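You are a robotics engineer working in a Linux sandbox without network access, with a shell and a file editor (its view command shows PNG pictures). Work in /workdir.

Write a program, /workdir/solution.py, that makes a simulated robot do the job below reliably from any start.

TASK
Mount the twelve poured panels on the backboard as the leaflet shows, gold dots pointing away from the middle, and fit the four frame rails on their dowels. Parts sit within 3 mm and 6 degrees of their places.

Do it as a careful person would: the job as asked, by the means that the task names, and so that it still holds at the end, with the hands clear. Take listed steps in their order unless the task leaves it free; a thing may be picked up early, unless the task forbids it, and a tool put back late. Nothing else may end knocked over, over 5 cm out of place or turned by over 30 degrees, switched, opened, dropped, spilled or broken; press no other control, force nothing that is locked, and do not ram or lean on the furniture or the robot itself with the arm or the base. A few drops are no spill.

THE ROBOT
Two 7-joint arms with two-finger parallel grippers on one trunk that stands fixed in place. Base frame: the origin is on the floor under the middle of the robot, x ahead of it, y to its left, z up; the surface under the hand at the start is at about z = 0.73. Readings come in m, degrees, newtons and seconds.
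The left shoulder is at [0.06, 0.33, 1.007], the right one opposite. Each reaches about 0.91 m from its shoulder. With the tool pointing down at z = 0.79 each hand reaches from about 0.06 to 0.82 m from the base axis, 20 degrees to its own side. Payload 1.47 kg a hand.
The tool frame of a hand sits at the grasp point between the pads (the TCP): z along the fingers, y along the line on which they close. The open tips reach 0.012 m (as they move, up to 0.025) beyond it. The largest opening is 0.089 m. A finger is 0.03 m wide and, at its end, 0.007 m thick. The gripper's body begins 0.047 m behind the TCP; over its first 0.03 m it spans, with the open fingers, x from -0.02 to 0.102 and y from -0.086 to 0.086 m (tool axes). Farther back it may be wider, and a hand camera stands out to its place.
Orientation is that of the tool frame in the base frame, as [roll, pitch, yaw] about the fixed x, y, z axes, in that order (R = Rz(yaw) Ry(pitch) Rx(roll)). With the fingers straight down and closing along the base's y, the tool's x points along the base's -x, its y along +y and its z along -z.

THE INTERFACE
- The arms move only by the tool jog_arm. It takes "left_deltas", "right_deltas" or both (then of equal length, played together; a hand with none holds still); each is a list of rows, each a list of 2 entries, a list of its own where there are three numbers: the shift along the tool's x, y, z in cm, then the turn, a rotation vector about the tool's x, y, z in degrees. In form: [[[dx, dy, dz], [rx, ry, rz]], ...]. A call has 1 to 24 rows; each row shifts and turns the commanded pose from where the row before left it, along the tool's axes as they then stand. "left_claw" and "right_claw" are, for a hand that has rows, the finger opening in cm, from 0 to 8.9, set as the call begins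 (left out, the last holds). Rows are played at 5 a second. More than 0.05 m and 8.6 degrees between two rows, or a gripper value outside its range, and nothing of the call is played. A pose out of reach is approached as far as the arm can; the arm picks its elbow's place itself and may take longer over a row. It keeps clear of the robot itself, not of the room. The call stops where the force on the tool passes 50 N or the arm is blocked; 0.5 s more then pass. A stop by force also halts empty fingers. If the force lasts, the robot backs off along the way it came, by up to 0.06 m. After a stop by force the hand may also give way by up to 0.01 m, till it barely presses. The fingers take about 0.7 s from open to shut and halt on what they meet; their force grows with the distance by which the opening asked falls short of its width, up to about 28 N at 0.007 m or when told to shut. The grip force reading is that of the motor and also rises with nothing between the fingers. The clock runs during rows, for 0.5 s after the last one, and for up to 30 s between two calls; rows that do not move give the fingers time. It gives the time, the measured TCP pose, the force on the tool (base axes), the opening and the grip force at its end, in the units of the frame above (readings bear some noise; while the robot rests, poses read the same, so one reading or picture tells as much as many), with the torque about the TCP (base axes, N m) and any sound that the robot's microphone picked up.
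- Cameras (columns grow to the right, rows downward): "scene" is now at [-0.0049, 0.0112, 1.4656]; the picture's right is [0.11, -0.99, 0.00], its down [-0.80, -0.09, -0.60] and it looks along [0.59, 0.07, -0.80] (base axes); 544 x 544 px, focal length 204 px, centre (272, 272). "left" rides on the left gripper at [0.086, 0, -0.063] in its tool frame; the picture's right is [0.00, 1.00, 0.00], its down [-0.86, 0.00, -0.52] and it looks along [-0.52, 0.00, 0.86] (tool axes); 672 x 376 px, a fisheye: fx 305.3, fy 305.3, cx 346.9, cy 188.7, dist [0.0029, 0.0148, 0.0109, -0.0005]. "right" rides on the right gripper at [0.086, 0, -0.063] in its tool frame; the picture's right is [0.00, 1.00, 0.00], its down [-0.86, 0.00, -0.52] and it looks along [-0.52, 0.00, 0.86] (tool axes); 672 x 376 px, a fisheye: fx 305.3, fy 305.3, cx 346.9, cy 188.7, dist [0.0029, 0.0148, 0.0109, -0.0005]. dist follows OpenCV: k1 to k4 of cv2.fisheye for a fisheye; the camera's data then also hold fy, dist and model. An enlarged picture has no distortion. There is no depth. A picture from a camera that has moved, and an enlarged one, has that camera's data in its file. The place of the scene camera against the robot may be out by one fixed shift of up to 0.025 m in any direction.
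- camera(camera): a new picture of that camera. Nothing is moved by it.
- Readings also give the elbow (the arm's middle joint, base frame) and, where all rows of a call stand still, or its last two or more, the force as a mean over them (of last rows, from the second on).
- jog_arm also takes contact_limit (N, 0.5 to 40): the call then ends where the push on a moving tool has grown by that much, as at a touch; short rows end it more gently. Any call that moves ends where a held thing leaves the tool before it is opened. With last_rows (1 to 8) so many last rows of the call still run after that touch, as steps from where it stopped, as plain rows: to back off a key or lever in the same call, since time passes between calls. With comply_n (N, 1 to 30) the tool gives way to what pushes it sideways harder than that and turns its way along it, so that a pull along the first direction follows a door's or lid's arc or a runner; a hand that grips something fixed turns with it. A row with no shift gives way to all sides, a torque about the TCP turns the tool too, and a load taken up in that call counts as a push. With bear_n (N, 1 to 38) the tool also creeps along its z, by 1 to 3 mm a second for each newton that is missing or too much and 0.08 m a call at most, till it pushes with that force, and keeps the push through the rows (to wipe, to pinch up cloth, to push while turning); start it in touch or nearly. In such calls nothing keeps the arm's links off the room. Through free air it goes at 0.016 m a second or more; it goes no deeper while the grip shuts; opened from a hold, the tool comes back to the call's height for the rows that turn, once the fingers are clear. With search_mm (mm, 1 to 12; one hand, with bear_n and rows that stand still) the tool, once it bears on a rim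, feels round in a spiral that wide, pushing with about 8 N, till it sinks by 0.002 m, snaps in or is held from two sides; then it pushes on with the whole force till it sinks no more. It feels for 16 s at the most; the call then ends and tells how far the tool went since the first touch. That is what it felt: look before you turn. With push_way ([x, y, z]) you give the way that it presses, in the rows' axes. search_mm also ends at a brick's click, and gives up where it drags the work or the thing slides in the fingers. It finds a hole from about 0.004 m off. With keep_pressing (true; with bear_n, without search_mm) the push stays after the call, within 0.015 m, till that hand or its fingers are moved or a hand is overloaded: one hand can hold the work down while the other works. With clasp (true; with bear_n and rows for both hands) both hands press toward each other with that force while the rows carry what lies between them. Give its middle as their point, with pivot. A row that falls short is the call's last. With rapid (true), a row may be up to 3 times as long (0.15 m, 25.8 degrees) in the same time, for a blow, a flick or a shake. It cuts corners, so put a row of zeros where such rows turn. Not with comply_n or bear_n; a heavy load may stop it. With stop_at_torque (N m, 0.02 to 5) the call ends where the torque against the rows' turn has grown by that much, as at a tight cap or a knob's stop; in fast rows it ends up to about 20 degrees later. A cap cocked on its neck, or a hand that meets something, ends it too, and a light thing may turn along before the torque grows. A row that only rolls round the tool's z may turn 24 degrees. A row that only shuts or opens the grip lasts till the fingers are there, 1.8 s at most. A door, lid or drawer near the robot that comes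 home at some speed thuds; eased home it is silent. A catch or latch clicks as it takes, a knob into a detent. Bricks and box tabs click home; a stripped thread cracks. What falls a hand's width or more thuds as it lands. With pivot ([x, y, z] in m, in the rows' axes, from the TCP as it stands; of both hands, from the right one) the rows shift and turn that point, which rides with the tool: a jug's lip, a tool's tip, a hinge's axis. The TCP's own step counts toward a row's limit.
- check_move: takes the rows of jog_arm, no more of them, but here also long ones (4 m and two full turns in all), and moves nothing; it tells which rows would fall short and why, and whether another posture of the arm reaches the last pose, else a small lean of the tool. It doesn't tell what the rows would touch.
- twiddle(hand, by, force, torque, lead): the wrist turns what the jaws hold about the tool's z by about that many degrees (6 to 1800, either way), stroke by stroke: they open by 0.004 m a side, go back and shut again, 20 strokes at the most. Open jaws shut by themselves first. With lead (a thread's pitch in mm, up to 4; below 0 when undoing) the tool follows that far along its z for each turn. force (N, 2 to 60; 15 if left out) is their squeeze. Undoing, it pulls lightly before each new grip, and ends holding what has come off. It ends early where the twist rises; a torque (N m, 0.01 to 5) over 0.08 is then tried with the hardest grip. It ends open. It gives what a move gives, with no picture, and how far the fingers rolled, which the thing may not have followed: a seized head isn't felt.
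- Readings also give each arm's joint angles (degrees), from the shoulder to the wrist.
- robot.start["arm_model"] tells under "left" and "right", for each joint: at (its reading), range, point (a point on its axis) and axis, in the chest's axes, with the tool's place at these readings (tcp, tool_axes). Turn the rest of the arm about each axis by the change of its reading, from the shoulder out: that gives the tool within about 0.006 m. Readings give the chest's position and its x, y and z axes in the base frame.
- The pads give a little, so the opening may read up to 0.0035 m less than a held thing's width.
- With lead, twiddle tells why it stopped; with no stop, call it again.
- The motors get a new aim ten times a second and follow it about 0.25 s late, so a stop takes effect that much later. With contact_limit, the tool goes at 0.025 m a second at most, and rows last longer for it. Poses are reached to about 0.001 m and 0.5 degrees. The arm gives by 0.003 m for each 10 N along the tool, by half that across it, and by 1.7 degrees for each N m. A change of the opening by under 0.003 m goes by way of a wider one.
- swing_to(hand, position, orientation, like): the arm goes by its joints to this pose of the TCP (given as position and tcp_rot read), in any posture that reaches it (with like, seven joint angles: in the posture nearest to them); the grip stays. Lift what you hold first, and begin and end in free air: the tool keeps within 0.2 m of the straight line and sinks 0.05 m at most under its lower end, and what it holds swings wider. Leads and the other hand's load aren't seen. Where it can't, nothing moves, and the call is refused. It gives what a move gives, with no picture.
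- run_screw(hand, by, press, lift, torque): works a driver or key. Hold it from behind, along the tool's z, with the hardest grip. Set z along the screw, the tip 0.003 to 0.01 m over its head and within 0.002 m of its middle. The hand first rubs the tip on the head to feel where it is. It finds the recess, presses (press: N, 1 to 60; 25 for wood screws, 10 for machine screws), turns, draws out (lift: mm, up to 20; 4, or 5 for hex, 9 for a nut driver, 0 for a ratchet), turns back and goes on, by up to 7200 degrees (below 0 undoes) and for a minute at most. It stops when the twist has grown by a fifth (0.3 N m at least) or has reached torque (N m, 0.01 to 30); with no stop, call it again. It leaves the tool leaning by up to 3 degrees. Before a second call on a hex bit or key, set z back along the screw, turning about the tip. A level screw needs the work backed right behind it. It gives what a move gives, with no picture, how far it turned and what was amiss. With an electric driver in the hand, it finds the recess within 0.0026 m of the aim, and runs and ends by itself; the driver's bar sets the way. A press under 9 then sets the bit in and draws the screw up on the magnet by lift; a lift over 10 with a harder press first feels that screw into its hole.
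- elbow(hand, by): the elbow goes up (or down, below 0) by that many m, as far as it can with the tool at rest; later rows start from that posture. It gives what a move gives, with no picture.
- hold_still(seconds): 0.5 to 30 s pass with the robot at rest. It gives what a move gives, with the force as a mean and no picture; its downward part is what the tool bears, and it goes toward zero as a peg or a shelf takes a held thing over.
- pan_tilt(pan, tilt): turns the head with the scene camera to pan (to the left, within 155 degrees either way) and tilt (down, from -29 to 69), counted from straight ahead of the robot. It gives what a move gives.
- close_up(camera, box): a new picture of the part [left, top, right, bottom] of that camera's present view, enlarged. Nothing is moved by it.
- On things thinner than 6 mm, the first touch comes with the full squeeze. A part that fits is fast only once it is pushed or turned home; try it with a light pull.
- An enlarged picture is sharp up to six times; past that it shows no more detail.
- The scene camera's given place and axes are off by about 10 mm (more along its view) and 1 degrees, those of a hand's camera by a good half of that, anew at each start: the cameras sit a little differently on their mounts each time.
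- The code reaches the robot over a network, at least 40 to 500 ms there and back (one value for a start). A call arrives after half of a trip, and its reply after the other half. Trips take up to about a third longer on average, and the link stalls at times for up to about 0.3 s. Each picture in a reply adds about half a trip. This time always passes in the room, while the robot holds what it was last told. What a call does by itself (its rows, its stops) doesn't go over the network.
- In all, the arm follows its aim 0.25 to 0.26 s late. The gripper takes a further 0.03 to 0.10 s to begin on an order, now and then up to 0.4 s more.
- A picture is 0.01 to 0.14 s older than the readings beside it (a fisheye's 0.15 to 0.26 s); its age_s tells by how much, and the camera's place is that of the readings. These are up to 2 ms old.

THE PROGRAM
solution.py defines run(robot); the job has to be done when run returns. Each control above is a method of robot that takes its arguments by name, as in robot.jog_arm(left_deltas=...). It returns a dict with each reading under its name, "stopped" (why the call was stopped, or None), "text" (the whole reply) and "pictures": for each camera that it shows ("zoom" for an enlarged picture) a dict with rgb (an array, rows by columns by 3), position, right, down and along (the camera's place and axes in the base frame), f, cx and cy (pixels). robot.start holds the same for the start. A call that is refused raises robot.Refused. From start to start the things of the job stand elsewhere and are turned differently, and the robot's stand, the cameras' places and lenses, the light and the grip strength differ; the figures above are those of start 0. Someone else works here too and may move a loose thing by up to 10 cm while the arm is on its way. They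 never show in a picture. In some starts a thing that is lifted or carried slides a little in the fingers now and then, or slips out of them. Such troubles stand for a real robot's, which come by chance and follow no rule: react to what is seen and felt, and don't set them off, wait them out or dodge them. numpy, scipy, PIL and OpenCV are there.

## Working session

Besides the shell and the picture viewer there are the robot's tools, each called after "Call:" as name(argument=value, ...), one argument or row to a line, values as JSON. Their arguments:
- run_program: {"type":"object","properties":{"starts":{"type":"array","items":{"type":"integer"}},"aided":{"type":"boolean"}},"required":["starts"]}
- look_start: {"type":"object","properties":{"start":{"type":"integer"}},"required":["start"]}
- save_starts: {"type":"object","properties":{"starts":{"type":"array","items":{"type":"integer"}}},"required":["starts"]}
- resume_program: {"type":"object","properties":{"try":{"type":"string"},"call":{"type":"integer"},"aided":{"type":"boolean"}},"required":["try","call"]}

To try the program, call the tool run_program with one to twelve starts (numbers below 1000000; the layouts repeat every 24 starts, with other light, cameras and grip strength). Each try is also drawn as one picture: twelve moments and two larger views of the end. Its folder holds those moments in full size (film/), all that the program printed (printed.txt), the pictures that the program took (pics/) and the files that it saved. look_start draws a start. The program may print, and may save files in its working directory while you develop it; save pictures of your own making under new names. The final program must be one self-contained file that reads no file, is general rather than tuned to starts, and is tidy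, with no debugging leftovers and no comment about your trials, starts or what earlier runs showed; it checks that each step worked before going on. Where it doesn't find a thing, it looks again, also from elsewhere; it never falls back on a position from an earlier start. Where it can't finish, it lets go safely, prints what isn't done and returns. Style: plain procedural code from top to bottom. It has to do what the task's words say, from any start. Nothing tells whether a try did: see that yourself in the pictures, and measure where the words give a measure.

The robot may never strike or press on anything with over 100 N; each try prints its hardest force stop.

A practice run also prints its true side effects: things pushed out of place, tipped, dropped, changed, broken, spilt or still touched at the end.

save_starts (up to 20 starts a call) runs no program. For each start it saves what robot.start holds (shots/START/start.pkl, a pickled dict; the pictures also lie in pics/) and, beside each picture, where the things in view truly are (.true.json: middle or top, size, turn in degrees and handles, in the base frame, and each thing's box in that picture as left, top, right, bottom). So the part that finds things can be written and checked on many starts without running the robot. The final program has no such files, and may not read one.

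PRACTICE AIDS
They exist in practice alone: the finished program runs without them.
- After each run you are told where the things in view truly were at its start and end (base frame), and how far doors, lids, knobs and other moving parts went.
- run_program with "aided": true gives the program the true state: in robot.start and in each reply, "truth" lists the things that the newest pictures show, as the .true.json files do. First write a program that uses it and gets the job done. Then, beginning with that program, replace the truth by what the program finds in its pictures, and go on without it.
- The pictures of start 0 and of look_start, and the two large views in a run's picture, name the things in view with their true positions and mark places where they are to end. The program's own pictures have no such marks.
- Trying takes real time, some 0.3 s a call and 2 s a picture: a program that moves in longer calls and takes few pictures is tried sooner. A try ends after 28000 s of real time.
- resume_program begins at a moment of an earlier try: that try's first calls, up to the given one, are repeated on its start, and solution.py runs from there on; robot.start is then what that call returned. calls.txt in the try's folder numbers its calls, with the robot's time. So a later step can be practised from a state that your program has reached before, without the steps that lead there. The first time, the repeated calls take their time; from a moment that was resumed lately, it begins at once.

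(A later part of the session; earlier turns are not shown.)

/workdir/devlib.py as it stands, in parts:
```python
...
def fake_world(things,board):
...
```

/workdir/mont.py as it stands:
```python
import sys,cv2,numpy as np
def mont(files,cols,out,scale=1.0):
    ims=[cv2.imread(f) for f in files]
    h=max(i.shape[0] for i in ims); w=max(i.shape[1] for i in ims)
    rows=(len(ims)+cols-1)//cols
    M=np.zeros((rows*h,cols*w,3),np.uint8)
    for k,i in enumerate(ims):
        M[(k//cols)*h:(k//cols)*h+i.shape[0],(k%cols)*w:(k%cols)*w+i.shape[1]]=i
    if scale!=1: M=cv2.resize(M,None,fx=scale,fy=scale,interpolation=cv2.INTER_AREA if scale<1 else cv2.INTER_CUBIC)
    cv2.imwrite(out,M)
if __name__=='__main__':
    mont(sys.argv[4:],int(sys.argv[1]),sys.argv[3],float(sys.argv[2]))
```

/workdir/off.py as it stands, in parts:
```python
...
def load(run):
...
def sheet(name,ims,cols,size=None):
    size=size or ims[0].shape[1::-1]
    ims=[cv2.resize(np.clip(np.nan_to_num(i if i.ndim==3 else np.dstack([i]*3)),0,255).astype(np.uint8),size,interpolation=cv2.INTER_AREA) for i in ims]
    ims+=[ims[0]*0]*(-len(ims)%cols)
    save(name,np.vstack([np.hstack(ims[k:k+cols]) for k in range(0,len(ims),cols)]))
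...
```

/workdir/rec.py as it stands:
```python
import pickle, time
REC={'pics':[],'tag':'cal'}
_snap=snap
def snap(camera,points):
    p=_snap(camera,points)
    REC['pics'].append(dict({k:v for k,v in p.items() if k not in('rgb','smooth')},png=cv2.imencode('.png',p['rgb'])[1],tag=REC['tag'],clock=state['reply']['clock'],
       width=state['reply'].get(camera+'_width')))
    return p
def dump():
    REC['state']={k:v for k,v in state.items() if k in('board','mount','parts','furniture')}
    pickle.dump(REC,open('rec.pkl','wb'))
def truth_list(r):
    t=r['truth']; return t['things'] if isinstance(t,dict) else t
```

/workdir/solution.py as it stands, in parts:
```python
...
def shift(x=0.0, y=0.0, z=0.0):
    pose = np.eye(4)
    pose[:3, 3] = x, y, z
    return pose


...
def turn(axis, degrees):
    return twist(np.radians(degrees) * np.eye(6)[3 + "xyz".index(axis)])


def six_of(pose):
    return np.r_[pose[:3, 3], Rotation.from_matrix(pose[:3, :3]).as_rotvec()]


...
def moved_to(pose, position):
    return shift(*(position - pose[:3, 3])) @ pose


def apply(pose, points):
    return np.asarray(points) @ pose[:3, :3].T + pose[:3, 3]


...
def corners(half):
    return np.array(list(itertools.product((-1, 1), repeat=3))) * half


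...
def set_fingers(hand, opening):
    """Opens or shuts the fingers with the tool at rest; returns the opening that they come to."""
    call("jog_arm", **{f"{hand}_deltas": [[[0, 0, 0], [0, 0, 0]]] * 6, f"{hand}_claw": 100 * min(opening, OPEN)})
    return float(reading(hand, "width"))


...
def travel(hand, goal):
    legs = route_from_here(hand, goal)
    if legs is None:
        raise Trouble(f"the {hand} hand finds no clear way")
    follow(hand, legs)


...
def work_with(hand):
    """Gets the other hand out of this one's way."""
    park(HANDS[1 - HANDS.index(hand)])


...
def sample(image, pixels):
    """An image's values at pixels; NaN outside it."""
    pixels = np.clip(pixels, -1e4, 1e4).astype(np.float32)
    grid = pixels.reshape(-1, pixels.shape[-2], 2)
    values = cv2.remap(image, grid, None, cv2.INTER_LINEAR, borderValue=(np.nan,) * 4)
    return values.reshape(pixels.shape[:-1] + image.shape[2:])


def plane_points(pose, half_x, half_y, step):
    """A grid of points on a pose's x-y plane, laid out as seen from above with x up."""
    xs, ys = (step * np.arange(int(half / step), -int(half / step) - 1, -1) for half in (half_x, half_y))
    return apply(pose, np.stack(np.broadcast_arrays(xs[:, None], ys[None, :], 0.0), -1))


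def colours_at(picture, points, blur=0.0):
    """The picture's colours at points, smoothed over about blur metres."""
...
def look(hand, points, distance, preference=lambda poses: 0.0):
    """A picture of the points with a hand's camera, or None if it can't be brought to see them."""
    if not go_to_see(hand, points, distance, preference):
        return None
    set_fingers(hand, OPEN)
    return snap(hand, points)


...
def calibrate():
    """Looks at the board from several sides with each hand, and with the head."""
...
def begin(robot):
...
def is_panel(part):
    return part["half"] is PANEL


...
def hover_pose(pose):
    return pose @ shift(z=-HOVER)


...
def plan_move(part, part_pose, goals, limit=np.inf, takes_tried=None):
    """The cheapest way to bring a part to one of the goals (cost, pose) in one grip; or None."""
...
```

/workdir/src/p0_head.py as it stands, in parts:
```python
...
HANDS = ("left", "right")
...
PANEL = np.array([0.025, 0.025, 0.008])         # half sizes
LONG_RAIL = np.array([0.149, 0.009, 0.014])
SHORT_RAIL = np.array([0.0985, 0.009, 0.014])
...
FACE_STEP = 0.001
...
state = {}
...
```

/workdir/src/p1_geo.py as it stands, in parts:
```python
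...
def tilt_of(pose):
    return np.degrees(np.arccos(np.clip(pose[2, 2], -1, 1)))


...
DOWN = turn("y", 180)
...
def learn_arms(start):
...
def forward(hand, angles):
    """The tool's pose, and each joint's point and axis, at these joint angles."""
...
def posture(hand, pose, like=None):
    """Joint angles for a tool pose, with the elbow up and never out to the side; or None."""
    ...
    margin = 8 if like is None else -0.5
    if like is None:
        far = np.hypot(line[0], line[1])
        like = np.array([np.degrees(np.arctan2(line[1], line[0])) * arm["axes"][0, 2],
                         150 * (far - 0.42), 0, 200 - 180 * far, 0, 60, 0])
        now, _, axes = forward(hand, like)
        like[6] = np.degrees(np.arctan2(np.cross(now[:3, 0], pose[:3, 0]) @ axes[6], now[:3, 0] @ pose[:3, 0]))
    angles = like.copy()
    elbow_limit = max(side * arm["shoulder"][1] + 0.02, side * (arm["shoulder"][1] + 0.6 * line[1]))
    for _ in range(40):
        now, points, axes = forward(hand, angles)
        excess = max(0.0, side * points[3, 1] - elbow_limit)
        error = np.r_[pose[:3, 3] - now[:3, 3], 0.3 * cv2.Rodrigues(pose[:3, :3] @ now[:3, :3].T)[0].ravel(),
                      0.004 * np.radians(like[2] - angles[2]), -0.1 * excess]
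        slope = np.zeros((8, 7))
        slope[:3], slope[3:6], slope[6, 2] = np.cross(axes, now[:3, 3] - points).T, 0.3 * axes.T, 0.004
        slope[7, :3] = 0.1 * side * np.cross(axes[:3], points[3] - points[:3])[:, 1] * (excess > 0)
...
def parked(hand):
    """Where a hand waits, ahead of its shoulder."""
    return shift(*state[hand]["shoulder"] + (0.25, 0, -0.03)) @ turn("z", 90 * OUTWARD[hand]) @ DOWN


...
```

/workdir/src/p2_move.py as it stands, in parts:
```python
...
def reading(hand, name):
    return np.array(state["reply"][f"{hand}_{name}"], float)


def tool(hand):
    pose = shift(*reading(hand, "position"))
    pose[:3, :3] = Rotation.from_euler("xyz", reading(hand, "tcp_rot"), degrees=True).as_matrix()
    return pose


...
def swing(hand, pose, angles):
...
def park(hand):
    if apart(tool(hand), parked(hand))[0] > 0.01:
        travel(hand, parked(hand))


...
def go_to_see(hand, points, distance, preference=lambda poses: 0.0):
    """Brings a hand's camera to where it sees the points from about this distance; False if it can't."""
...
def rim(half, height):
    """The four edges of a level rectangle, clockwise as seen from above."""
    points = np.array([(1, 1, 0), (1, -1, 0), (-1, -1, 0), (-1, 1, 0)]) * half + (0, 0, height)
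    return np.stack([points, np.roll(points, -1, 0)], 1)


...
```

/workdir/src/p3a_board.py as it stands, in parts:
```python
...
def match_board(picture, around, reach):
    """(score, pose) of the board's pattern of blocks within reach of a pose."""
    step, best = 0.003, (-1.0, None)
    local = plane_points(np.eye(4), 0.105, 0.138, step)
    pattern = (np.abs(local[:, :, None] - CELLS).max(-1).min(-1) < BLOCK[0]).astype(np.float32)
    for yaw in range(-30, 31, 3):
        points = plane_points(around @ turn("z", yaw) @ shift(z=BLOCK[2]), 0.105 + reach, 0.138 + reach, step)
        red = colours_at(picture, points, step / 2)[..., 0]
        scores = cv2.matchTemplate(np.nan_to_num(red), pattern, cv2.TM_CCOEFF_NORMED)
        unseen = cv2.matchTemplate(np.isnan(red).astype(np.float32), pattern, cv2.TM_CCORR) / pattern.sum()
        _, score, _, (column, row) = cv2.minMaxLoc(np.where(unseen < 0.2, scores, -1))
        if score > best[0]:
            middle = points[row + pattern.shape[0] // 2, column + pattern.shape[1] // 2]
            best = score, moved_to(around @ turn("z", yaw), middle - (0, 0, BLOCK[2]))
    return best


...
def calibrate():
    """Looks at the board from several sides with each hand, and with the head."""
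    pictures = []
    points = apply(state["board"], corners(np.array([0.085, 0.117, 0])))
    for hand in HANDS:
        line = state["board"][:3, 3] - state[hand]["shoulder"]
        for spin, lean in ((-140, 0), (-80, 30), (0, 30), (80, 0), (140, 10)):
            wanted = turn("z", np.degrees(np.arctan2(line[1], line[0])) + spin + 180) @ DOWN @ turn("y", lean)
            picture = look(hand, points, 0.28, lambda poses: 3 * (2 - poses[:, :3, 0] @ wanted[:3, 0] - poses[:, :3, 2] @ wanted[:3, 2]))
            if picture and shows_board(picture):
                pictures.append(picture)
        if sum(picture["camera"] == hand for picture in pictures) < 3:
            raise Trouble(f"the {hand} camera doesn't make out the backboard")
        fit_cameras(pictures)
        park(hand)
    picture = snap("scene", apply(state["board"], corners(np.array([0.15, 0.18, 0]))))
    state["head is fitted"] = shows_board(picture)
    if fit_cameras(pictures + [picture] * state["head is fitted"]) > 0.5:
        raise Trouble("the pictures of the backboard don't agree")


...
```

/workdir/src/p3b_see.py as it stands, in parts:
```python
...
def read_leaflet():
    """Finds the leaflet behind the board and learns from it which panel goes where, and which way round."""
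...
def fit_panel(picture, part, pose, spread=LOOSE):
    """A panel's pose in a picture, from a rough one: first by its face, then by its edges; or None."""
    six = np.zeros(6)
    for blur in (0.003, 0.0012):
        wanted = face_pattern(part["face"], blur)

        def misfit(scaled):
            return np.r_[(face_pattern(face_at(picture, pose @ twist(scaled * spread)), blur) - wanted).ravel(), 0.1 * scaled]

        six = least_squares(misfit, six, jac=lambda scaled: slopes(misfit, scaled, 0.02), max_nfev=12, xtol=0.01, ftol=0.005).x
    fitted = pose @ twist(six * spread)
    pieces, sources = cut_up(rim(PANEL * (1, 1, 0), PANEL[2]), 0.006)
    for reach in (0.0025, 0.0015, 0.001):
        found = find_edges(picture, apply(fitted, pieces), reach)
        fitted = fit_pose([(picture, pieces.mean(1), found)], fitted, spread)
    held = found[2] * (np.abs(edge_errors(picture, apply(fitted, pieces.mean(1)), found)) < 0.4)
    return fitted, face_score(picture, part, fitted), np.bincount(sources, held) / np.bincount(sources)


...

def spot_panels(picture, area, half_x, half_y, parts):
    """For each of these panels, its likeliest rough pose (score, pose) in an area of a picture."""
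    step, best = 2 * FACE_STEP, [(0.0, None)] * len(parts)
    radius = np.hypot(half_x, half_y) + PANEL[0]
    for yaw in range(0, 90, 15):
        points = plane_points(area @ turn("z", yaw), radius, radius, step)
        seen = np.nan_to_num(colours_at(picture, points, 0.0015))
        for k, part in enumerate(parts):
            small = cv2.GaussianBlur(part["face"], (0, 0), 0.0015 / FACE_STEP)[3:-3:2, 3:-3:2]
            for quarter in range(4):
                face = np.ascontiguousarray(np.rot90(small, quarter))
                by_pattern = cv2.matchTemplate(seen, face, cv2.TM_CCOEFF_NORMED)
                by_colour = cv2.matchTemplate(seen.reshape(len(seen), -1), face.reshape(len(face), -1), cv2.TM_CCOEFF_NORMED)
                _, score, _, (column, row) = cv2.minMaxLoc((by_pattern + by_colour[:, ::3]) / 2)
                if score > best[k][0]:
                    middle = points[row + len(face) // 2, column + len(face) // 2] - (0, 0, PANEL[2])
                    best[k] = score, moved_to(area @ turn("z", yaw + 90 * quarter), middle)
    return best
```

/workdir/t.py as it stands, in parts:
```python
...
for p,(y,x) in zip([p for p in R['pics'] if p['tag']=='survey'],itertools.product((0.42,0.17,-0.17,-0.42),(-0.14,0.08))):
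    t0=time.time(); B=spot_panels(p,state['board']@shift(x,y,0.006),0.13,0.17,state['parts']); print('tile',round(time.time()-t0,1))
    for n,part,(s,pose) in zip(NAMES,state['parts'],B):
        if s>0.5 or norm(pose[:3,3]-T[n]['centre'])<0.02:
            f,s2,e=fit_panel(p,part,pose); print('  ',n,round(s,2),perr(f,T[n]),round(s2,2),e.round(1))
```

```bash
cd /workdir && export OMP_NUM_THREADS=1 OPENBLAS_NUM_THREADS=1 && python - <<'E'
p='src/p3b_see.py'; s=open(p).read()
a=s.index('def spot_panels')
s=s[:a]+'''def spot_panels(picture, area, half, parts):
    """For each of these panels, its likeliest rough pose in an area of a picture, with a score."""
    step, spins = 0.0025, range(0, 360, 15)
    disc = plane_points(np.eye(4), 0.0235, 0.0235, step)
    inside = norm(disc, axis=-1) < 0.0235
    points = plane_points(area @ shift(z=PANEL[2]), *half + PANEL[0], step)
    seen = np.nan_to_num(colours_at(picture, points, 0.0018))
    patches = np.lib.stride_tricks.sliding_window_view(seen, inside.shape, (0, 1))[..., inside]
    faces = np.array([sample(cv2.GaussianBlur(part["face"], (0, 0), 0.0018 / FACE_STEP),
                             (PANEL[0] - apply(turn("z", -spin), disc[inside])[:, 1::-1]) / FACE_STEP).T
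                      for part in parts for spin in spins])
    scores = 0
    for axes in (-1, (-2, -1)):
        a, b = ((values - values.mean(axes, keepdims=True)).reshape(-1, faces[0].size) for values in (patches, faces))
        scores = scores + (b / norm(b, axis=1)[:, None]) @ a.T / (2 * norm(a, axis=1) + 50)
    spots = []
    for table in scores.reshape(len(parts), len(spins), *patches.shape[:2]):
        k, row, column = np.unravel_index(table.argmax(), table.shape)
        middle = points[row + len(disc) // 2, column + len(disc) // 2] - (0, 0, PANEL[2])
        spots.append((table.max(), moved_to(area @ turn("z", spins[k]), middle)))
    return spots

'''
s=s.replace("rim(PANEL * (1, 1, 0), PANEL[2])","rim(PAINT, PANEL[2])")
open(p,'w').write(s)
p='src/p0_head.py'; s=open(p).read()
s=s.replace('''LONG_RAIL =''','''PAINT = np.array([0.02475, 0.02475, 0.0])       # a panel's painted face
LONG_RAIL =''')
open(p,'w').write(s)
s=open('t.py').read()
s=s.replace("state['board']@shift(x,y,0.006),0.13,0.17","state['board']@shift(x,y,-0.002),np.array([0.13,0.17])").replace("if s>0.5 or norm","if s>0.78 or norm")
open('t.py','w').write(s)
E
python t.py
cat > ds.py <<'E'
def run(robot):
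    t0=time.time()
    try:
        REC['truth']=things=truth_list(robot.start)
        begin(robot)
        calibrate()
        print('board',np.round(six_of(state['board']),4).tolist(),'t',state['reply']['clock'],round(time.time()-t0),len(REC['pics']))
        REC['tag']='leaflet'
        read_leaflet(); REC['faces']=[p['face'] for p in state['parts']]
        print('leaflet',np.round(six_of(inv(state['board'])@state['furniture']['leaflet'][0]),3).tolist())
        B=state['board']; F=state['furniture']; fake_world(things,B); state['furniture']=F
        REC['tag']='survey'
        for y,x in ((0.42,-0.14),(0.42,0.08),(0.17,0.08),(0.17,-0.14),(-0.17,-0.14),(-0.17,0.08),(-0.42,0.08),(-0.42,-0.14)):
            pts=apply(B@shift(x,y,0),corners(np.array([0.13,0.17,0])))
            if look('left' if y>0 else 'right',pts,0.4) is None: print('nosv',x,y)
        for part in sorted(state['parts'],key=lambda p:p['pose'][1,3]):
            REC['tag']=part['name']
            hand='left' if part['pose'][1,3]>B[1,3] else 'right'
            if is_panel(part):
                plan=plan_move(part,part['pose'],[(0,part['pose'])])
                if not plan: print('noplan',part['name']); continue
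                hand=plan['hand']; work_with(hand)
                try: travel(hand,hover_pose(plan['take']))
                except Trouble as e: print(part['name'],e); continue
                set_fingers(hand,plan['opening'])
                snap(hand,apply(part['pose'],corners(PANEL+0.05)))
            else:
                pts=apply(part['pose'],corners(part['half']+0.015))
                for side in (-1,1):
                    ax=np.cross([0,0,1],part['pose'][:3,0])*side
                    def pref(poses):
                        s=(poses@state['mount'][hand])[:,:3,3]-part['pose'][:3,3]
                        return 8*(s@ax/norm(s,axis=1)-0.5)**2
                    if look(hand,pts,0.22,pref) is None: print('norailview')
        print('t',state['reply']['clock'],round(time.time()-t0))
    finally: dump()
E
cat src/p*.py devlib.py rec.py ds.py > solution.py
```

```text
0.09214615887806135 [ 0.6951 -0.0004  0.7507  0.      0.     -0.0014]
[ 0.8922 -0.1234  0.7898 -0.0231 -1.0415 -0.0397] 59.68388750898902 0.09500622749328613
[ 0.9659  0.0011  0.8492 -0.0261 -1.0429 -0.0401]
teal [-0.3  0.9  0.3 -0.8 15.  15. ] 0.9 [1. 1. 1. 1.] 0.14
grey [ 0.4 -0.5  0.3  0.1  1.   0. ] 0.81 [1.  0.9 0.9 0.8] 0.15
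white [-0.4 -0.5 -0.1 -0.5  1.   0. ] 0.82 [1.  1.  1.  0.9] 0.13
purple [-0.7 -0.1 -1.3 -0.2  0.7  0. ] 0.9 [1. 1. 1. 1.] 0.15
orange [ 0.5 -0.5  0.8  0.2  0.2  0. ] 0.76 [1.  1.  1.  0.8] 0.17
pink [ 0.4 -0.7  0.4 -0.2  0.2  0. ] 0.82 [0.9 1.  1.  1. ] 0.14
red [ 0.8 -0.   0.1 -0.1  0.7  0. ] 0.85 [1. 1. 1. 1.] 0.14
blue [-0.2 -0.3 -0.9 -0.5 15.4 14. ] 0.9 [1. 1. 1. 1.] 0.15
black [-0.2 -0.8 -0.  -0.4  0.2  0. ] 0.9 [1. 1. 1. 1.] 0.14
yellow [-0.   0.4 -0.1  0.4 13.8 14. ] 0.89 [1. 1. 1. 1.] 0.25
brown [-0.3 -0.4 -0.8  0.2  0.1  0. ] 0.91 [1. 1. 1. 1.] 0.22
green [-0.3  0.6 -0.8 -0.2 19.1 19. ] 0.43 [1.  0.9 1.  1. ] 0.27
tile 1.6
   brown 0.91 [ 0.7 -0.1  0.2  0.2  0.4  0. ] 0.92 [0.5 0.8 1.  0.9]
tile 0.6
   blue 0.91 [-0.1  1.9 -6.7 -0.1 15.6 14. ] 0.83 [1.  1.  0.1 0.9]
   green 0.86 [-0.2  1.2 -2.6 -0.5 18.7 19. ] 0.89 [0.9 1.  0.9 0.8]
   pink 0.81 [ 95.7 497.5  12.9  45.   23.    0. ] 0.49 [0.2 0.2 0.2 0.2]
   black 0.89 [0.7 0.1 1.3 0.7 4.2 0. ] 0.8 [0.8 1.  0.8 0.9]
   yellow 0.94 [-0.4  0.9  0.6  0.4 14.5 14. ] 0.93 [0.9 1.  1.  1. ]
   red 0.94 [0.8 0.4 0.  0.1 0.5 0. ] 0.89 [1. 1. 1. 1.]
tile 0.5
   red 0.73 [-0.8 -0.2  1.4 -0.4  3.6  0. ] 0.64 [0.9 0.  1.  0.8]
tile 1.4
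   blue 0.92 [-0.2 -0.3 -1.1 -0.6 14.6 14. ] 0.91 [1.  1.  0.9 1. ]
   pink 0.81 [ 87.6 490.8   3.5  51.1  30.7   0. ] 0.53 [0.1 0.1 0.1 0.1]
   black 0.87 [ 0.1 -1.1  3.3 -0.3  0.8  0. ] 0.78 [0.8 0.5 0.7 0.9]
   red 0.89 [ 0.9 -0.5  2.7  0.4  3.6  0. ] 0.86 [0.9 1.  1.  1. ]
tile 0.5
   purple 0.94 [0.5 0.5 5.6 0.9 4.3 0. ] 0.94 [1. 1. 1. 1.]
   pink 0.78 [ 0.5 -0.9  2.  -0.2  1.2  0. ] 0.71 [1. 1. 1. 1.]
tile 0.5
   orange 0.79 [ 0.7 -0.7  1.3  0.3  1.1  0. ] 0.78 [1. 1. 1. 1.]
tile 1.5
   purple 0.96 [ 0.1 -0.5  1.9  0.7  1.9  0. ] 0.95 [0.8 1.  1.  0.7]
   blue 0.79 [-252.2 -569.7   -1.7  -65.1   20.2   14. ] 0.67 [0.1 0.2 0.3 0.1]
   grey 0.89 [ 0.5  0.3  1.6 -0.1  0.7  0. ] 0.94 [1.  1.  0.9 0.8]
tile 0.5
   teal 0.94 [ 0.5  0.8  0.1 -0.7 14.9 15. ] 0.91 [1.  0.9 0.8 0.9]
   white 0.88 [ 0.5 -0.1  2.8 -0.4  0.4  0. ] 0.84 [1.  1.  0.9 1. ]
```

Call:
run_program(
  starts=[41,44,46,30],
  aided=true,
)

```text
start 41: the program crashed; ended at 3 s after 1 calls; force stops 0; side effects: none; picture: runs/009_start41/film.png
truly, at the start (base frame, m): purple poured panel middle [0.577, -0.256, 0.749], turned 176.0 degrees; blue poured panel middle [0.797, 0.412, 0.744], turned -33.0 degrees; teal poured panel middle [0.63, -0.347, 0.747], turned 17.0 degrees; green poured panel middle [0.752, 0.53, 0.749], turned 154.0 degrees; pink poured panel middle [0.522, -0.333, 0.749], turned -143.0 degrees; black poured panel middle [0.53, 0.365, 0.749], turned -87.0 degrees; white poured panel middle [0.703, -0.275, 0.749], turned -97.0 degrees; yellow poured panel middle [0.618, 0.512, 0.749], turned 126.0 degrees; red poured panel middle [0.65, 0.351, 0.749], turned 5.0 degrees; orange poured panel middle [0.753, -0.156, 0.749], turned -103.0 degrees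; brown poured panel middle [0.529, 0.495, 0.749], turned -156.0 degrees; grey poured panel middle [0.549, -0.175, 0.749], turned 3.0 degrees; long frame rail middle [0.412, 0.351, 0.739], turned 89.0 degrees; long frame rail middle [0.46, -0.065, 0.755], turned -90.0 degrees; short frame rail middle [0.626, 0.273, 0.755], turned -179.0 degrees; short frame rail middle [0.63, -0.1, 0.755], turned 0.0 degrees
truly, at the end (base frame, m): purple poured panel middle [0.577, -0.256, 0.749], turned 176.0 degrees; blue poured panel middle [0.797, 0.412, 0.744], turned -33.0 degrees; teal poured panel middle [0.63, -0.347, 0.747], turned 17.0 degrees; green poured panel middle [0.752, 0.53, 0.749], turned 154.0 degrees; pink poured panel middle [0.522, -0.333, 0.749], turned -143.0 degrees; black poured panel middle [0.53, 0.365, 0.749], turned -87.0 degrees; white poured panel middle [0.703, -0.275, 0.749], turned -97.0 degrees; yellow poured panel middle [0.618, 0.512, 0.749], turned 126.0 degrees; red poured panel middle [0.65, 0.351, 0.749], turned 5.0 degrees; orange poured panel middle [0.753, -0.156, 0.749], turned -103.0 degrees; brown poured panel middle [0.529, 0.495, 0.749], turned -156.0 degrees; grey poured panel middle [0.549, -0.175, 0.749], turned 3.0 degrees; long frame rail middle [0.412, 0.351, 0.739], turned 89.0 degrees; long frame rail middle [0.46, -0.065, 0.755], turned -90.0 degrees; short frame rail middle [0.626, 0.273, 0.755], turned -179.0 degrees; short frame rail middle [0.63, -0.1, 0.755], turned 0.0 degrees
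Traceback (most recent call last):
  File "solution.py", line 1065, in run
    begin(robot)
    ~~~~~^^^^^^^
  File "solution.py", line 707, in begin
    swing(hand, parked(hand), posture(hand, parked(hand)))
    ~~~~~^^^^^^^^^^^^^^^^^^^^^^^^^^^^^^^^^^^^^^^^^^^^^^^^^
  File "solution.py", line 351, in swing
    raise Trouble(f"the {hand} hand was stopped: {stopped}")
<run_path>.Trouble: the right hand was stopped: stopped (right hand): the arm was blocked; the commanded pose is now the measured one

start 44: the program ran to its end; ended at 269 s after 180 calls; force stops 0; side effects: none; picture: runs/009_start44/film.png
truly, at the start (base frame, m): purple poured panel middle [0.567, -0.154, 0.749], turned 161.0 degrees; blue poured panel middle [0.664, 0.476, 0.749], turned -178.0 degrees; teal poured panel middle [0.483, -0.388, 0.749], turned -8.0 degrees; green poured panel middle [0.579, 0.435, 0.749], turned -160.0 degrees; pink poured panel middle [0.48, -0.3, 0.749], turned -177.0 degrees; black poured panel middle [0.583, 0.322, 0.749], turned -142.0 degrees; white poured panel middle [0.612, -0.287, 0.749], turned -110.0 degrees; yellow poured panel middle [0.705, 0.404, 0.749], turned 102.0 degrees; red poured panel middle [0.395, 0.439, 0.749], turned -116.0 degrees; orange poured panel middle [0.733, -0.209, 0.746], turned 35.0 degrees; brown poured panel middle [0.481, 0.474, 0.749], turned 81.0 degrees; grey poured panel middle [0.486, -0.172, 0.749], turned 54.0 degrees; long frame rail middle [0.41, 0.215, 0.755], turned -90.0 degrees; long frame rail middle [0.402, -0.225, 0.755], turned -84.0 degrees; short frame rail middle [0.58, 0.25, 0.755], turned 0.0 degrees; short frame rail middle [0.651, -0.425, 0.739], turned 2.0 degrees
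truly, at the end (base frame, m): purple poured panel middle [0.567, -0.154, 0.749], turned 161.0 degrees; blue poured panel middle [0.664, 0.476, 0.749], turned -178.0 degrees; teal poured panel middle [0.483, -0.388, 0.749], turned -8.0 degrees; green poured panel middle [0.579, 0.435, 0.749], turned -160.0 degrees; pink poured panel middle [0.48, -0.3, 0.749], turned -177.0 degrees; black poured panel middle [0.583, 0.322, 0.749], turned -142.0 degrees; white poured panel middle [0.612, -0.287, 0.749], turned -110.0 degrees; yellow poured panel middle [0.705, 0.404, 0.749], turned 102.0 degrees; red poured panel middle [0.395, 0.439, 0.749], turned -116.0 degrees; orange poured panel middle [0.733, -0.209, 0.746], turned 35.0 degrees; brown poured panel middle [0.481, 0.474, 0.749], turned 81.0 degrees; grey poured panel middle [0.486, -0.172, 0.749], turned 54.0 degrees; long frame rail middle [0.41, 0.215, 0.755], turned -90.0 degrees; long frame rail middle [0.402, -0.225, 0.755], turned -84.0 degrees; short frame rail middle [0.58, 0.25, 0.755], turned 0.0 degrees; short frame rail middle [0.651, -0.425, 0.739], turned 2.0 degrees
board [0.5951, 0.0496, 0.7513, -0.0, 0.0, -0.0026] t 73.4 55 11
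leaflet [0.259, 0.084, 0.099, -0.035, -1.048, -0.056]
t 268.9 193

start 46: the program ran to its end; ended at 289 s after 169 calls; force stops 0; side effects: none; picture: runs/009_start46/film.png
truly, at the start (base frame, m): purple poured panel middle [0.584, -0.198, 0.749], turned -177.0 degrees; blue poured panel middle [0.615, 0.247, 0.749], turned 100.0 degrees; teal poured panel middle [0.623, -0.333, 0.749], turned -156.0 degrees; green poured panel middle [0.525, 0.333, 0.749], turned 85.0 degrees; pink poured panel middle [0.778, -0.315, 0.746], turned 90.0 degrees; black poured panel middle [0.441, 0.446, 0.749], turned -118.0 degrees; white poured panel middle [0.541, -0.309, 0.749], turned 94.0 degrees; yellow poured panel middle [0.721, 0.484, 0.749], turned -141.0 degrees; red poured panel middle [0.59, 0.483, 0.749], turned 96.0 degrees; orange poured panel middle [0.702, -0.314, 0.749], turned 9.0 degrees; brown poured panel middle [0.741, 0.282, 0.749], turned -177.0 degrees; grey poured panel middle [0.45, -0.314, 0.749], turned 33.0 degrees; long frame rail middle [0.46, 0.215, 0.755], turned -90.0 degrees; long frame rail middle [0.46, -0.115, 0.755], turned -90.0 degrees; short frame rail middle [0.806, 0.418, 0.739], turned 83.0 degrees; short frame rail middle [0.63, -0.15, 0.755], turned 0.0 degrees
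truly, at the end (base frame, m): purple poured panel middle [0.584, -0.198, 0.749], turned -177.0 degrees; blue poured panel middle [0.615, 0.247, 0.749], turned 100.0 degrees; teal poured panel middle [0.623, -0.333, 0.749], turned -156.0 degrees; green poured panel middle [0.525, 0.333, 0.749], turned 85.0 degrees; pink poured panel middle [0.778, -0.315, 0.746], turned 90.0 degrees; black poured panel middle [0.441, 0.446, 0.749], turned -118.0 degrees; white poured panel middle [0.541, -0.309, 0.749], turned 94.0 degrees; yellow poured panel middle [0.721, 0.484, 0.749], turned -141.0 degrees; red poured panel middle [0.59, 0.483, 0.749], turned 96.0 degrees; orange poured panel middle [0.702, -0.314, 0.749], turned 9.0 degrees; brown poured panel middle [0.741, 0.282, 0.749], turned -177.0 degrees; grey poured panel middle [0.45, -0.314, 0.749], turned 33.0 degrees; long frame rail middle [0.46, 0.215, 0.755], turned -90.0 degrees; long frame rail middle [0.46, -0.115, 0.755], turned -90.0 degrees; short frame rail middle [0.806, 0.418, 0.739], turned 83.0 degrees; short frame rail middle [0.63, -0.15, 0.755], turned 0.0 degrees
board [0.6449, 0.0496, 0.7521, 0.0, 0.0, -0.0012] t 85.3 58 11
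leaflet [0.271, -0.011, 0.099, -0.021, -1.045, -0.035]
t 288.9 199

start 30: the program crashed; ended at 35 s after 22 calls; force stops 0; side effects: none; picture: runs/009_start30/film.png
truly, at the start (base frame, m): purple poured panel middle [0.596, -0.35, 0.749], turned 98.0 degrees; blue poured panel middle [0.735, 0.424, 0.749], turned 161.0 degrees; teal poured panel middle [0.813, -0.402, 0.749], turned -33.0 degrees; green poured panel middle [0.659, 0.447, 0.747], turned -102.0 degrees; pink poured panel middle [0.689, -0.371, 0.749], turned -17.0 degrees; black poured panel middle [0.653, 0.347, 0.749], turned -173.0 degrees; white poured panel middle [0.849, -0.274, 0.744], turned -30.0 degrees; yellow poured panel middle [0.568, 0.312, 0.749], turned -45.0 degrees; red poured panel middle [0.718, 0.276, 0.749], turned -8.0 degrees; orange poured panel middle [0.677, -0.448, 0.747], turned 172.0 degrees; brown poured panel middle [0.556, 0.412, 0.749], turned 120.0 degrees; grey poured panel middle [0.584, -0.432, 0.749], turned 162.0 degrees; long frame rail middle [0.51, 0.165, 0.755], turned -90.0 degrees; long frame rail middle [0.51, -0.165, 0.755], turned -90.0 degrees; short frame rail middle [0.849, 0.319, 0.751], turned -61.0 degrees; short frame rail middle [0.68, -0.2, 0.755], turned 0.0 degrees
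truly, at the end (base frame, m): purple poured panel middle [0.596, -0.35, 0.749], turned 98.0 degrees; blue poured panel middle [0.735, 0.424, 0.749], turned 161.0 degrees; teal poured panel middle [0.813, -0.402, 0.749], turned -33.0 degrees; green poured panel middle [0.659, 0.447, 0.747], turned -102.0 degrees; pink poured panel middle [0.689, -0.371, 0.749], turned -17.0 degrees; black poured panel middle [0.653, 0.347, 0.749], turned -173.0 degrees; white poured panel middle [0.849, -0.274, 0.744], turned -30.0 degrees; yellow poured panel middle [0.568, 0.312, 0.749], turned -45.0 degrees; red poured panel middle [0.718, 0.276, 0.749], turned -8.0 degrees; orange poured panel middle [0.677, -0.448, 0.747], turned 172.0 degrees; brown poured panel middle [0.556, 0.412, 0.749], turned 120.0 degrees; grey poured panel middle [0.584, -0.432, 0.749], turned 162.0 degrees; long frame rail middle [0.51, 0.165, 0.755], turned -90.0 degrees; long frame rail middle [0.51, -0.165, 0.755], turned -90.0 degrees; short frame rail middle [0.849, 0.319, 0.751], turned -61.0 degrees; short frame rail middle [0.68, -0.2, 0.755], turned 0.0 degrees
Traceback (most recent call last):
  File "solution.py", line 1066, in run
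    calibrate()
    ~~~~~~~~~^^
  File "solution.py", line 691, in calibrate
    raise Trouble(f"the {hand} camera doesn't make out the backboard")
<run_path>.Trouble: the left camera doesn't make out the backboard
```

```bash
cd /workdir && export OMP_NUM_THREADS=1 OPENBLAS_NUM_THREADS=1 && cat runs/009_start41/calls.txt; ls runs/009_start41/film; cat > t.py <<'E'
exec(open('off.py').read())
R=load('009_start30')
print(six_of(state['board']))
for p in R['pics']: print(match_board(p,state['board'],0.05)[0])
sheet('a',[p['rgb'] for p in R['pics']],5,(300,300))
st=pickle.load(open('shots/17/start.pkl','rb')); learn_arms(st)
q0=np.array(st['right_joint angles']); q1=posture('right',parked('right')); print(q0,q1,st['left_position'],st['left_elbow'])
for s in np.linspace(0,1,8):
    T,p,_=forward('right',q0+s*(q1-q0)); print(T[:3,3],p[3],p[4])
E
python t.py; python mont.py 2 1 v/b.png $(ls runs/009_start41/film/* | sed -n '1p;12p')
```

```text
1 2.6 s swing_to
00_0s.png
01_0s.png
02_0s.png
03_0s.png
04_0s.png
05_0s.png
06_3s.png
07_3s.png
08_3s.png
09_3s.png
10_3s.png
11_3s.png
[0.684 0.003 0.751 0.    0.    0.   ]
0.6100624799728394
0.6312112212181091
0.5571533441543579
0.6321159601211548
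0.6334912776947021
[  63.1  -21.5  -36.   125.5  -13.    72.6 -147. ] [  0.0076 -46.5032   0.001  153.0065  -0.0002  73.4994 -90.0196] [0.4001, 0.2328, 1.0463] [0.0528, 0.4802, 1.2635]
[ 0.4228 -0.1871  1.0181] [ 0.0566 -0.4042  1.2952] [ 0.3592 -0.2287  1.2649]
[ 0.4084 -0.2114  1.0164] [ 0.0327 -0.413   1.2915] [ 0.3454 -0.2558  1.2629]
[ 0.3928 -0.2339  1.0145] [ 0.006  -0.4159  1.2868] [ 0.3282 -0.2787  1.2605]
[ 0.3766 -0.2547  1.0115] [-0.0221 -0.4121  1.2811] [ 0.3089 -0.297   1.2571]
[ 0.36   -0.2742  1.0066] [-0.05   -0.4014  1.2743] [ 0.2886 -0.3108  1.2521]
[ 0.3434 -0.2928  0.9994] [-0.0761 -0.3838  1.2663] [ 0.2687 -0.3203  1.2451]
[ 0.3267 -0.3112  0.9895] [-0.0988 -0.3596  1.2571] [ 0.2501 -0.3263  1.2357]
[ 0.3098 -0.3297  0.977 ] [-0.1167 -0.3297  1.2467] [ 0.2338 -0.3298  1.2238]
```

View /workdir/v/a.png

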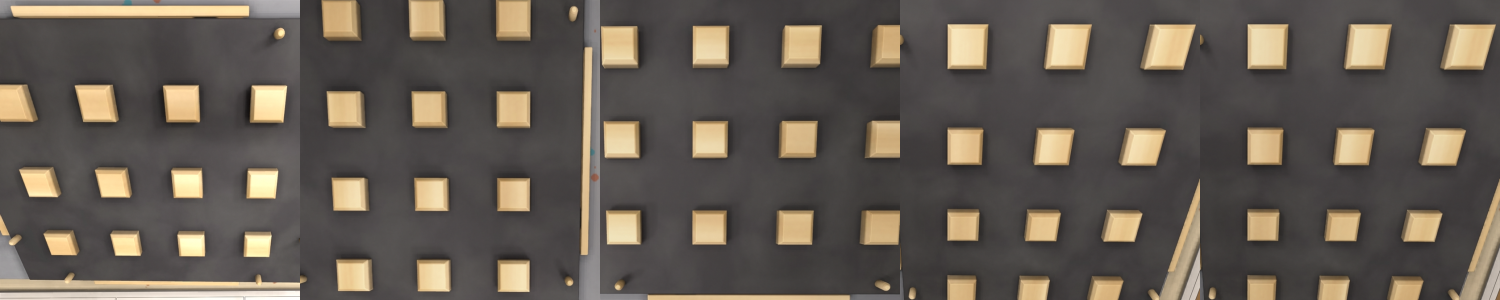

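View /workdir/runs/009_start41/film.png

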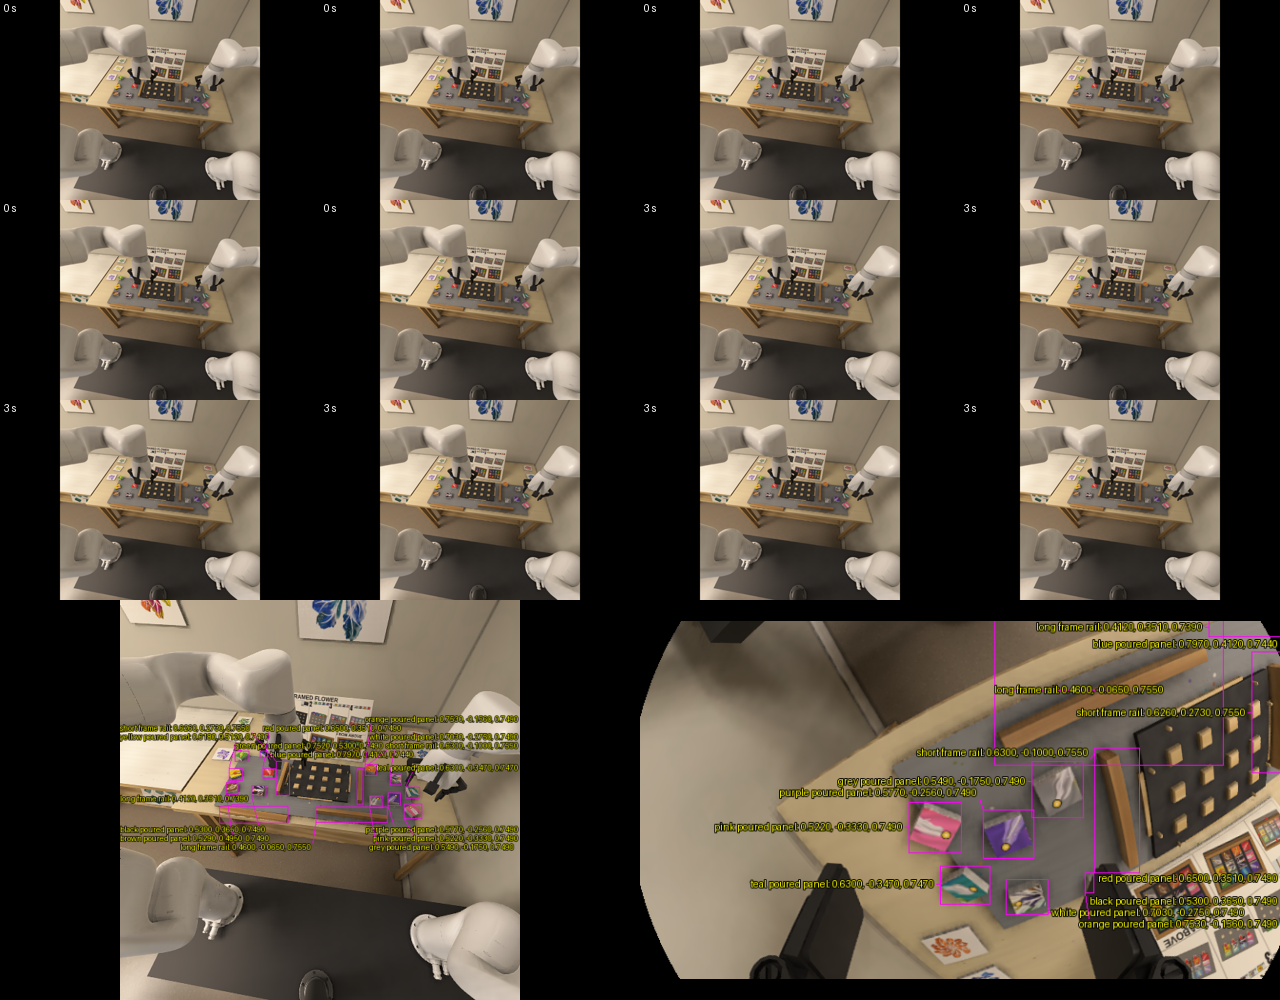

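Call:
save_starts(
  starts=[41],
)

```text
shots/41: start.pkl, pics/000_scene.true.json, pics/000_right.true.json, pics/000_left.true.json
```

```bash
cd /workdir && export OMP_NUM_THREADS=1 OPENBLAS_NUM_THREADS=1 && cat > t.py <<'E'
exec(open('off.py').read())
st=pickle.load(open('shots/41/start.pkl','rb')); learn_arms(st); state['reply']=st
q0=np.array(st['right_joint angles']); q1=posture('right',parked('right')); print(q0,q1,st['right_elbow'],state['right']['shoulder'])
for s in np.linspace(0,1,8):
    T,p,_=forward('right',q0+s*(q1-q0)); print(T[:3,3],p[3],p[4])
print(); q1=posture('right',tool('right')); print(q1)
for s in np.linspace(0,1,8):
    T,p,_=forward('right',q0+s*(q1-q0)); print(T[:3,3],p[3],p[4])
import json; print(json.load(open('runs/009_start41/pics/000_right.json')))
E
python t.py; ls runs/009_start41/pics
```

```text
[  74.   -12.   -56.4  118.6  -10.7   68.4 -157.8] [  0.018  -46.5025   0.0027 153.0036   0.      73.4969 -90.0052] [0.0944, -0.3708, 1.3038] [ 0.0599 -0.3299  1.0072]
[ 0.4899 -0.2271  0.9982] [ 0.0929 -0.3733  1.2998] [ 0.4193 -0.256   1.2449]
[ 0.4635 -0.2435  0.995 ] [ 0.0717 -0.394   1.2976] [ 0.4007 -0.2846  1.2421]
[ 0.4367 -0.2578  0.9966] [ 0.0435 -0.4078  1.294 ] [ 0.3761 -0.3077  1.2427]
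[ 0.4099 -0.2712  0.9997] [ 0.0103 -0.4128  1.2887] [ 0.3472 -0.3244  1.2445]
[ 0.3836 -0.2842  1.001 ] [-0.0252 -0.4078  1.2816] [ 0.3162 -0.3344  1.2452]
[ 0.3581 -0.2976  0.9985] [-0.0602 -0.392   1.2724] [ 0.2854 -0.3379  1.243 ]
[ 0.3336 -0.3124  0.9906] [-0.0917 -0.3657  1.2609] [ 0.2573 -0.3358  1.2362]
[ 0.3099 -0.3299  0.9772] [-0.1165 -0.3299  1.2469] [ 0.2339 -0.3299  1.224 ]

[  13.4141   -6.3588    0.002   118.9321    0.0014   67.425  -166.6105]
[ 0.4899 -0.2271  0.9982] [ 0.0929 -0.3733  1.2998] [ 0.4193 -0.256   1.2449]
[ 0.4897 -0.2278  1.0049] [ 0.0861 -0.3669  1.3014] [ 0.415  -0.2552  1.2506]
[ 0.4895 -0.2281  1.0092] [ 0.0809 -0.3598  1.3026] [ 0.412  -0.2536  1.2542]
[ 0.4893 -0.2282  1.0109] [ 0.0774 -0.3524  1.3035] [ 0.4103 -0.2515  1.2556]
[ 0.4893 -0.2282  1.0104] [ 0.0755 -0.3449  1.304 ] [ 0.4099 -0.2494  1.2552]
[ 0.4893 -0.228   1.0077] [ 0.0753 -0.3377  1.3043] [ 0.4107 -0.2474  1.2529]
[ 0.4894 -0.2278  1.0033] [ 0.0766 -0.3311  1.3044] [ 0.4127 -0.246   1.2492]
[ 0.4896 -0.2276  0.9975] [ 0.0791 -0.3254  1.3042] [ 0.4156 -0.2452  1.2443]
{'position': [0.4038, -0.2273, 1.0612], 'right': [0.0005, 1.0, -0.0002], 'down': [0.8558, -0.0003, 0.5173], 'along': [0.5173, -0.0005, -0.8558], 'f': 305.3, 'cx': 346.9, 'cy': 188.7, 'fy': 305.3, 'dist': [0.0029, 0.0148, 0.0109, -0.0005], 'model': 'fisheye', 'age_s': 0.162}
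000_left.json
000_left.png
000_right.json
000_right.png
000_scene.json
000_scene.png
```

```bash
cd /workdir && export OMP_NUM_THREADS=1 OPENBLAS_NUM_THREADS=1 && python - <<'E'
p='src/p3a_board.py'; s=open(p).read()
s=s.replace('''        swing(hand, parked(hand), posture(hand, parked(hand)))
''','''        swing(hand, tool(hand), posture(hand, tool(hand)))
        park(hand)
''')
s=s.replace('''        scores = cv2.matchTemplate(np.nan_to_num(red), pattern, cv2.TM_CCOEFF_NORMED)
''','''        scores = cv2.matchTemplate(np.nan_to_num(red, nan=np.nanpercentile(red, 25)), pattern, cv2.TM_CCOEFF_NORMED)
''')
s=s.replace("corners(np.array([0.085, 0.117, 0])))\n    for hand","corners(np.array([0.095, 0.127, 0])))\n    for hand")
open(p,'w').write(s)
p='src/p1_geo.py'; s=open(p).read()
s=s.replace('side * arm["shoulder"][1] + 0.02,','side * arm["shoulder"][1] + 0.005,')
open(p,'w').write(s)
E
cat > t.py <<'E'
exec(open('off.py').read())
R=load('009_start30')
for p in R['pics']: print(match_board(p,state['board'],0.05)[0])
E
python t.py
cat > mock.py <<'E'
exec(open('off.py').read())
class Mock:
    class Refused(Exception): pass
    def __init__(s,n): s.start=pickle.load(open(f'shots/{n}/start.pkl','rb')); s.r=dict(s.start); s.n=0; s.ey=0; s.low=9
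    def swing_to(s,hand,position,like,orientation):
        q0=np.array(s.r[hand+'_joint angles']); s.n+=1
        for t in np.linspace(0,1,6):
            T,p,_=forward(hand,q0+t*(np.array(like)-q0)); s.low=min(s.low,T[2,3])
            if hand=='right': s.ey=min(s.ey,p[3,1])
        s.r=dict(s.r,**{hand+'_position':position,hand+'_tcp_rot':orientation,hand+'_joint angles':like}); return s.r
    def jog_arm(s,**k): return s.r
if __name__=='__main__':
  for n in list(range(24))+[41]:
    m=Mock(n); t0=time.time()
    try: begin(m)
    except Trouble as e: print(n,e); continue
    a=(m.n,round(m.ey-m.start['right_elbow'][1],3)); m.ey=0; out=[]
    points = apply(state["board"], corners(np.array([0.095, 0.127, 0])))
    for hand in HANDS:
        line = state["board"][:3, 3] - state[hand]["shoulder"]
        for spin, lean in ((-140, 0), (-80, 30), (0, 30), (80, 0), (140, 10)):
            wanted = turn("z", np.degrees(np.arctan2(line[1], line[0])) + spin + 180) @ DOWN @ turn("y", lean)
            ok=go_to_see(hand, points, 0.28, lambda poses: 3 * (2 - poses[:, :3, 0] @ wanted[:3, 0] - poses[:, :3, 2] @ wanted[:3, 2]))
            T=tool(hand)
            out.append(f"{np.degrees(np.arctan2(T[1,0],T[0,0])):.0f}/{180-tilt_of(T):.0f}" if ok else 'X')
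    print(n,state['board'][:2,3].round(2),*a,m.n,round(m.ey,3),round(m.low,2),' '.join(out),round(time.time()-t0))
E
python mock.py
```

```text
0.6311713457107544
0.6765841841697693
0.5899028778076172
0.6740644574165344
0.6749708652496338
0 [0.5  0.05] 6 0.002 28 -0.344 0.93 180/0 -90/24 -0/24 30/12 90/0 -90/0 -0/24 -0/24 90/0 180/12 2
1 [0.64 0.1 ] 6 -0.001 29 -0.343 0.93 180/0 -90/24 -0/24 90/0 90/0 -90/0 -0/24 -0/24 90/24 180/12 2
2 [0.48 0.05] 6 0.001 26 -0.346 0.93 180/0 -90/24 -0/24 30/12 90/0 -90/0 -0/24 -0/24 90/0 180/12 2Traceback (most recent call last):
  File "/workdir/mock.py", line 15, in <module>
    try: begin(m)
         ~~~~~^^^
  File "/workdir/src/p3a_board.py", line 130, in begin
    swing(hand, tool(hand), posture(hand, tool(hand)))
    ~~~~~^^^^^^^^^^^^^^^^^^^^^^^^^^^^^^^^^^^^^^^^^^^^^
  File "/workdir/src/p2_move.py", line 58, in swing
    stopped = call("swing_to", hand=hand, position=pose[:3, 3].tolist(), like=angles.tolist(),
                                                                              ^^^^^^^^^^^^^
AttributeError: 'NoneType' object has no attribute 'tolist'
```

```bash
cd /workdir && export OMP_NUM_THREADS=1 OPENBLAS_NUM_THREADS=1 && cat > t.py <<'E'
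exec(open('off.py').read())
R=load('009_start30')
for p in R['pics']:
    print([round(match_board(p,state['board']@shift(z=z),0.05)[0],2) for z in (-0.01,0,0.01,0.02,0.03)])
st=pickle.load(open('shots/3/start.pkl','rb')); learn_arms(st); state['reply']=st
for h in HANDS: print(reading(h,'joint angles'),tool(h)[:3,3],posture(h,tool(h)),posture(h,tool(h),reading(h,'joint angles')))
print(state['left']['range'])
E
python t.py
```

```text
[0.46, 0.63, 0.81, 0.94, 0.81]
[0.54, 0.68, 0.82, 0.92, 0.9]
[0.44, 0.59, 0.76, 0.91, 0.85]
[0.53, 0.67, 0.83, 0.92, 0.86]
[0.53, 0.67, 0.83, 0.92, 0.86]
[  40.4  -10.7  -12.8  116.7   -2.4   73.8 -151.5] [0.4409 0.1406 1.0362] [  26.7094  -10.3508   -0.2468  116.655    -0.0406   73.6917 -153.5128] [  35.7169  -10.4688   -8.4992  116.6434   -1.5967   73.7164 -152.1859]
[  60.8  -30.9  -44.9  130.8  -22.3   73.5 -153.1] [ 0.4263 -0.2854  1.0022] None [  11.7563  -20.7454   -4.2445  131.7354   -1.6027   68.9667 -171.6422]
[[-175.  175.]
 [-116.  118.]
 [-175.  175.]
 [  -3.  181.]
 [-175.  175.]
 [ -95.  178.]
 [-175.  175.]]
```

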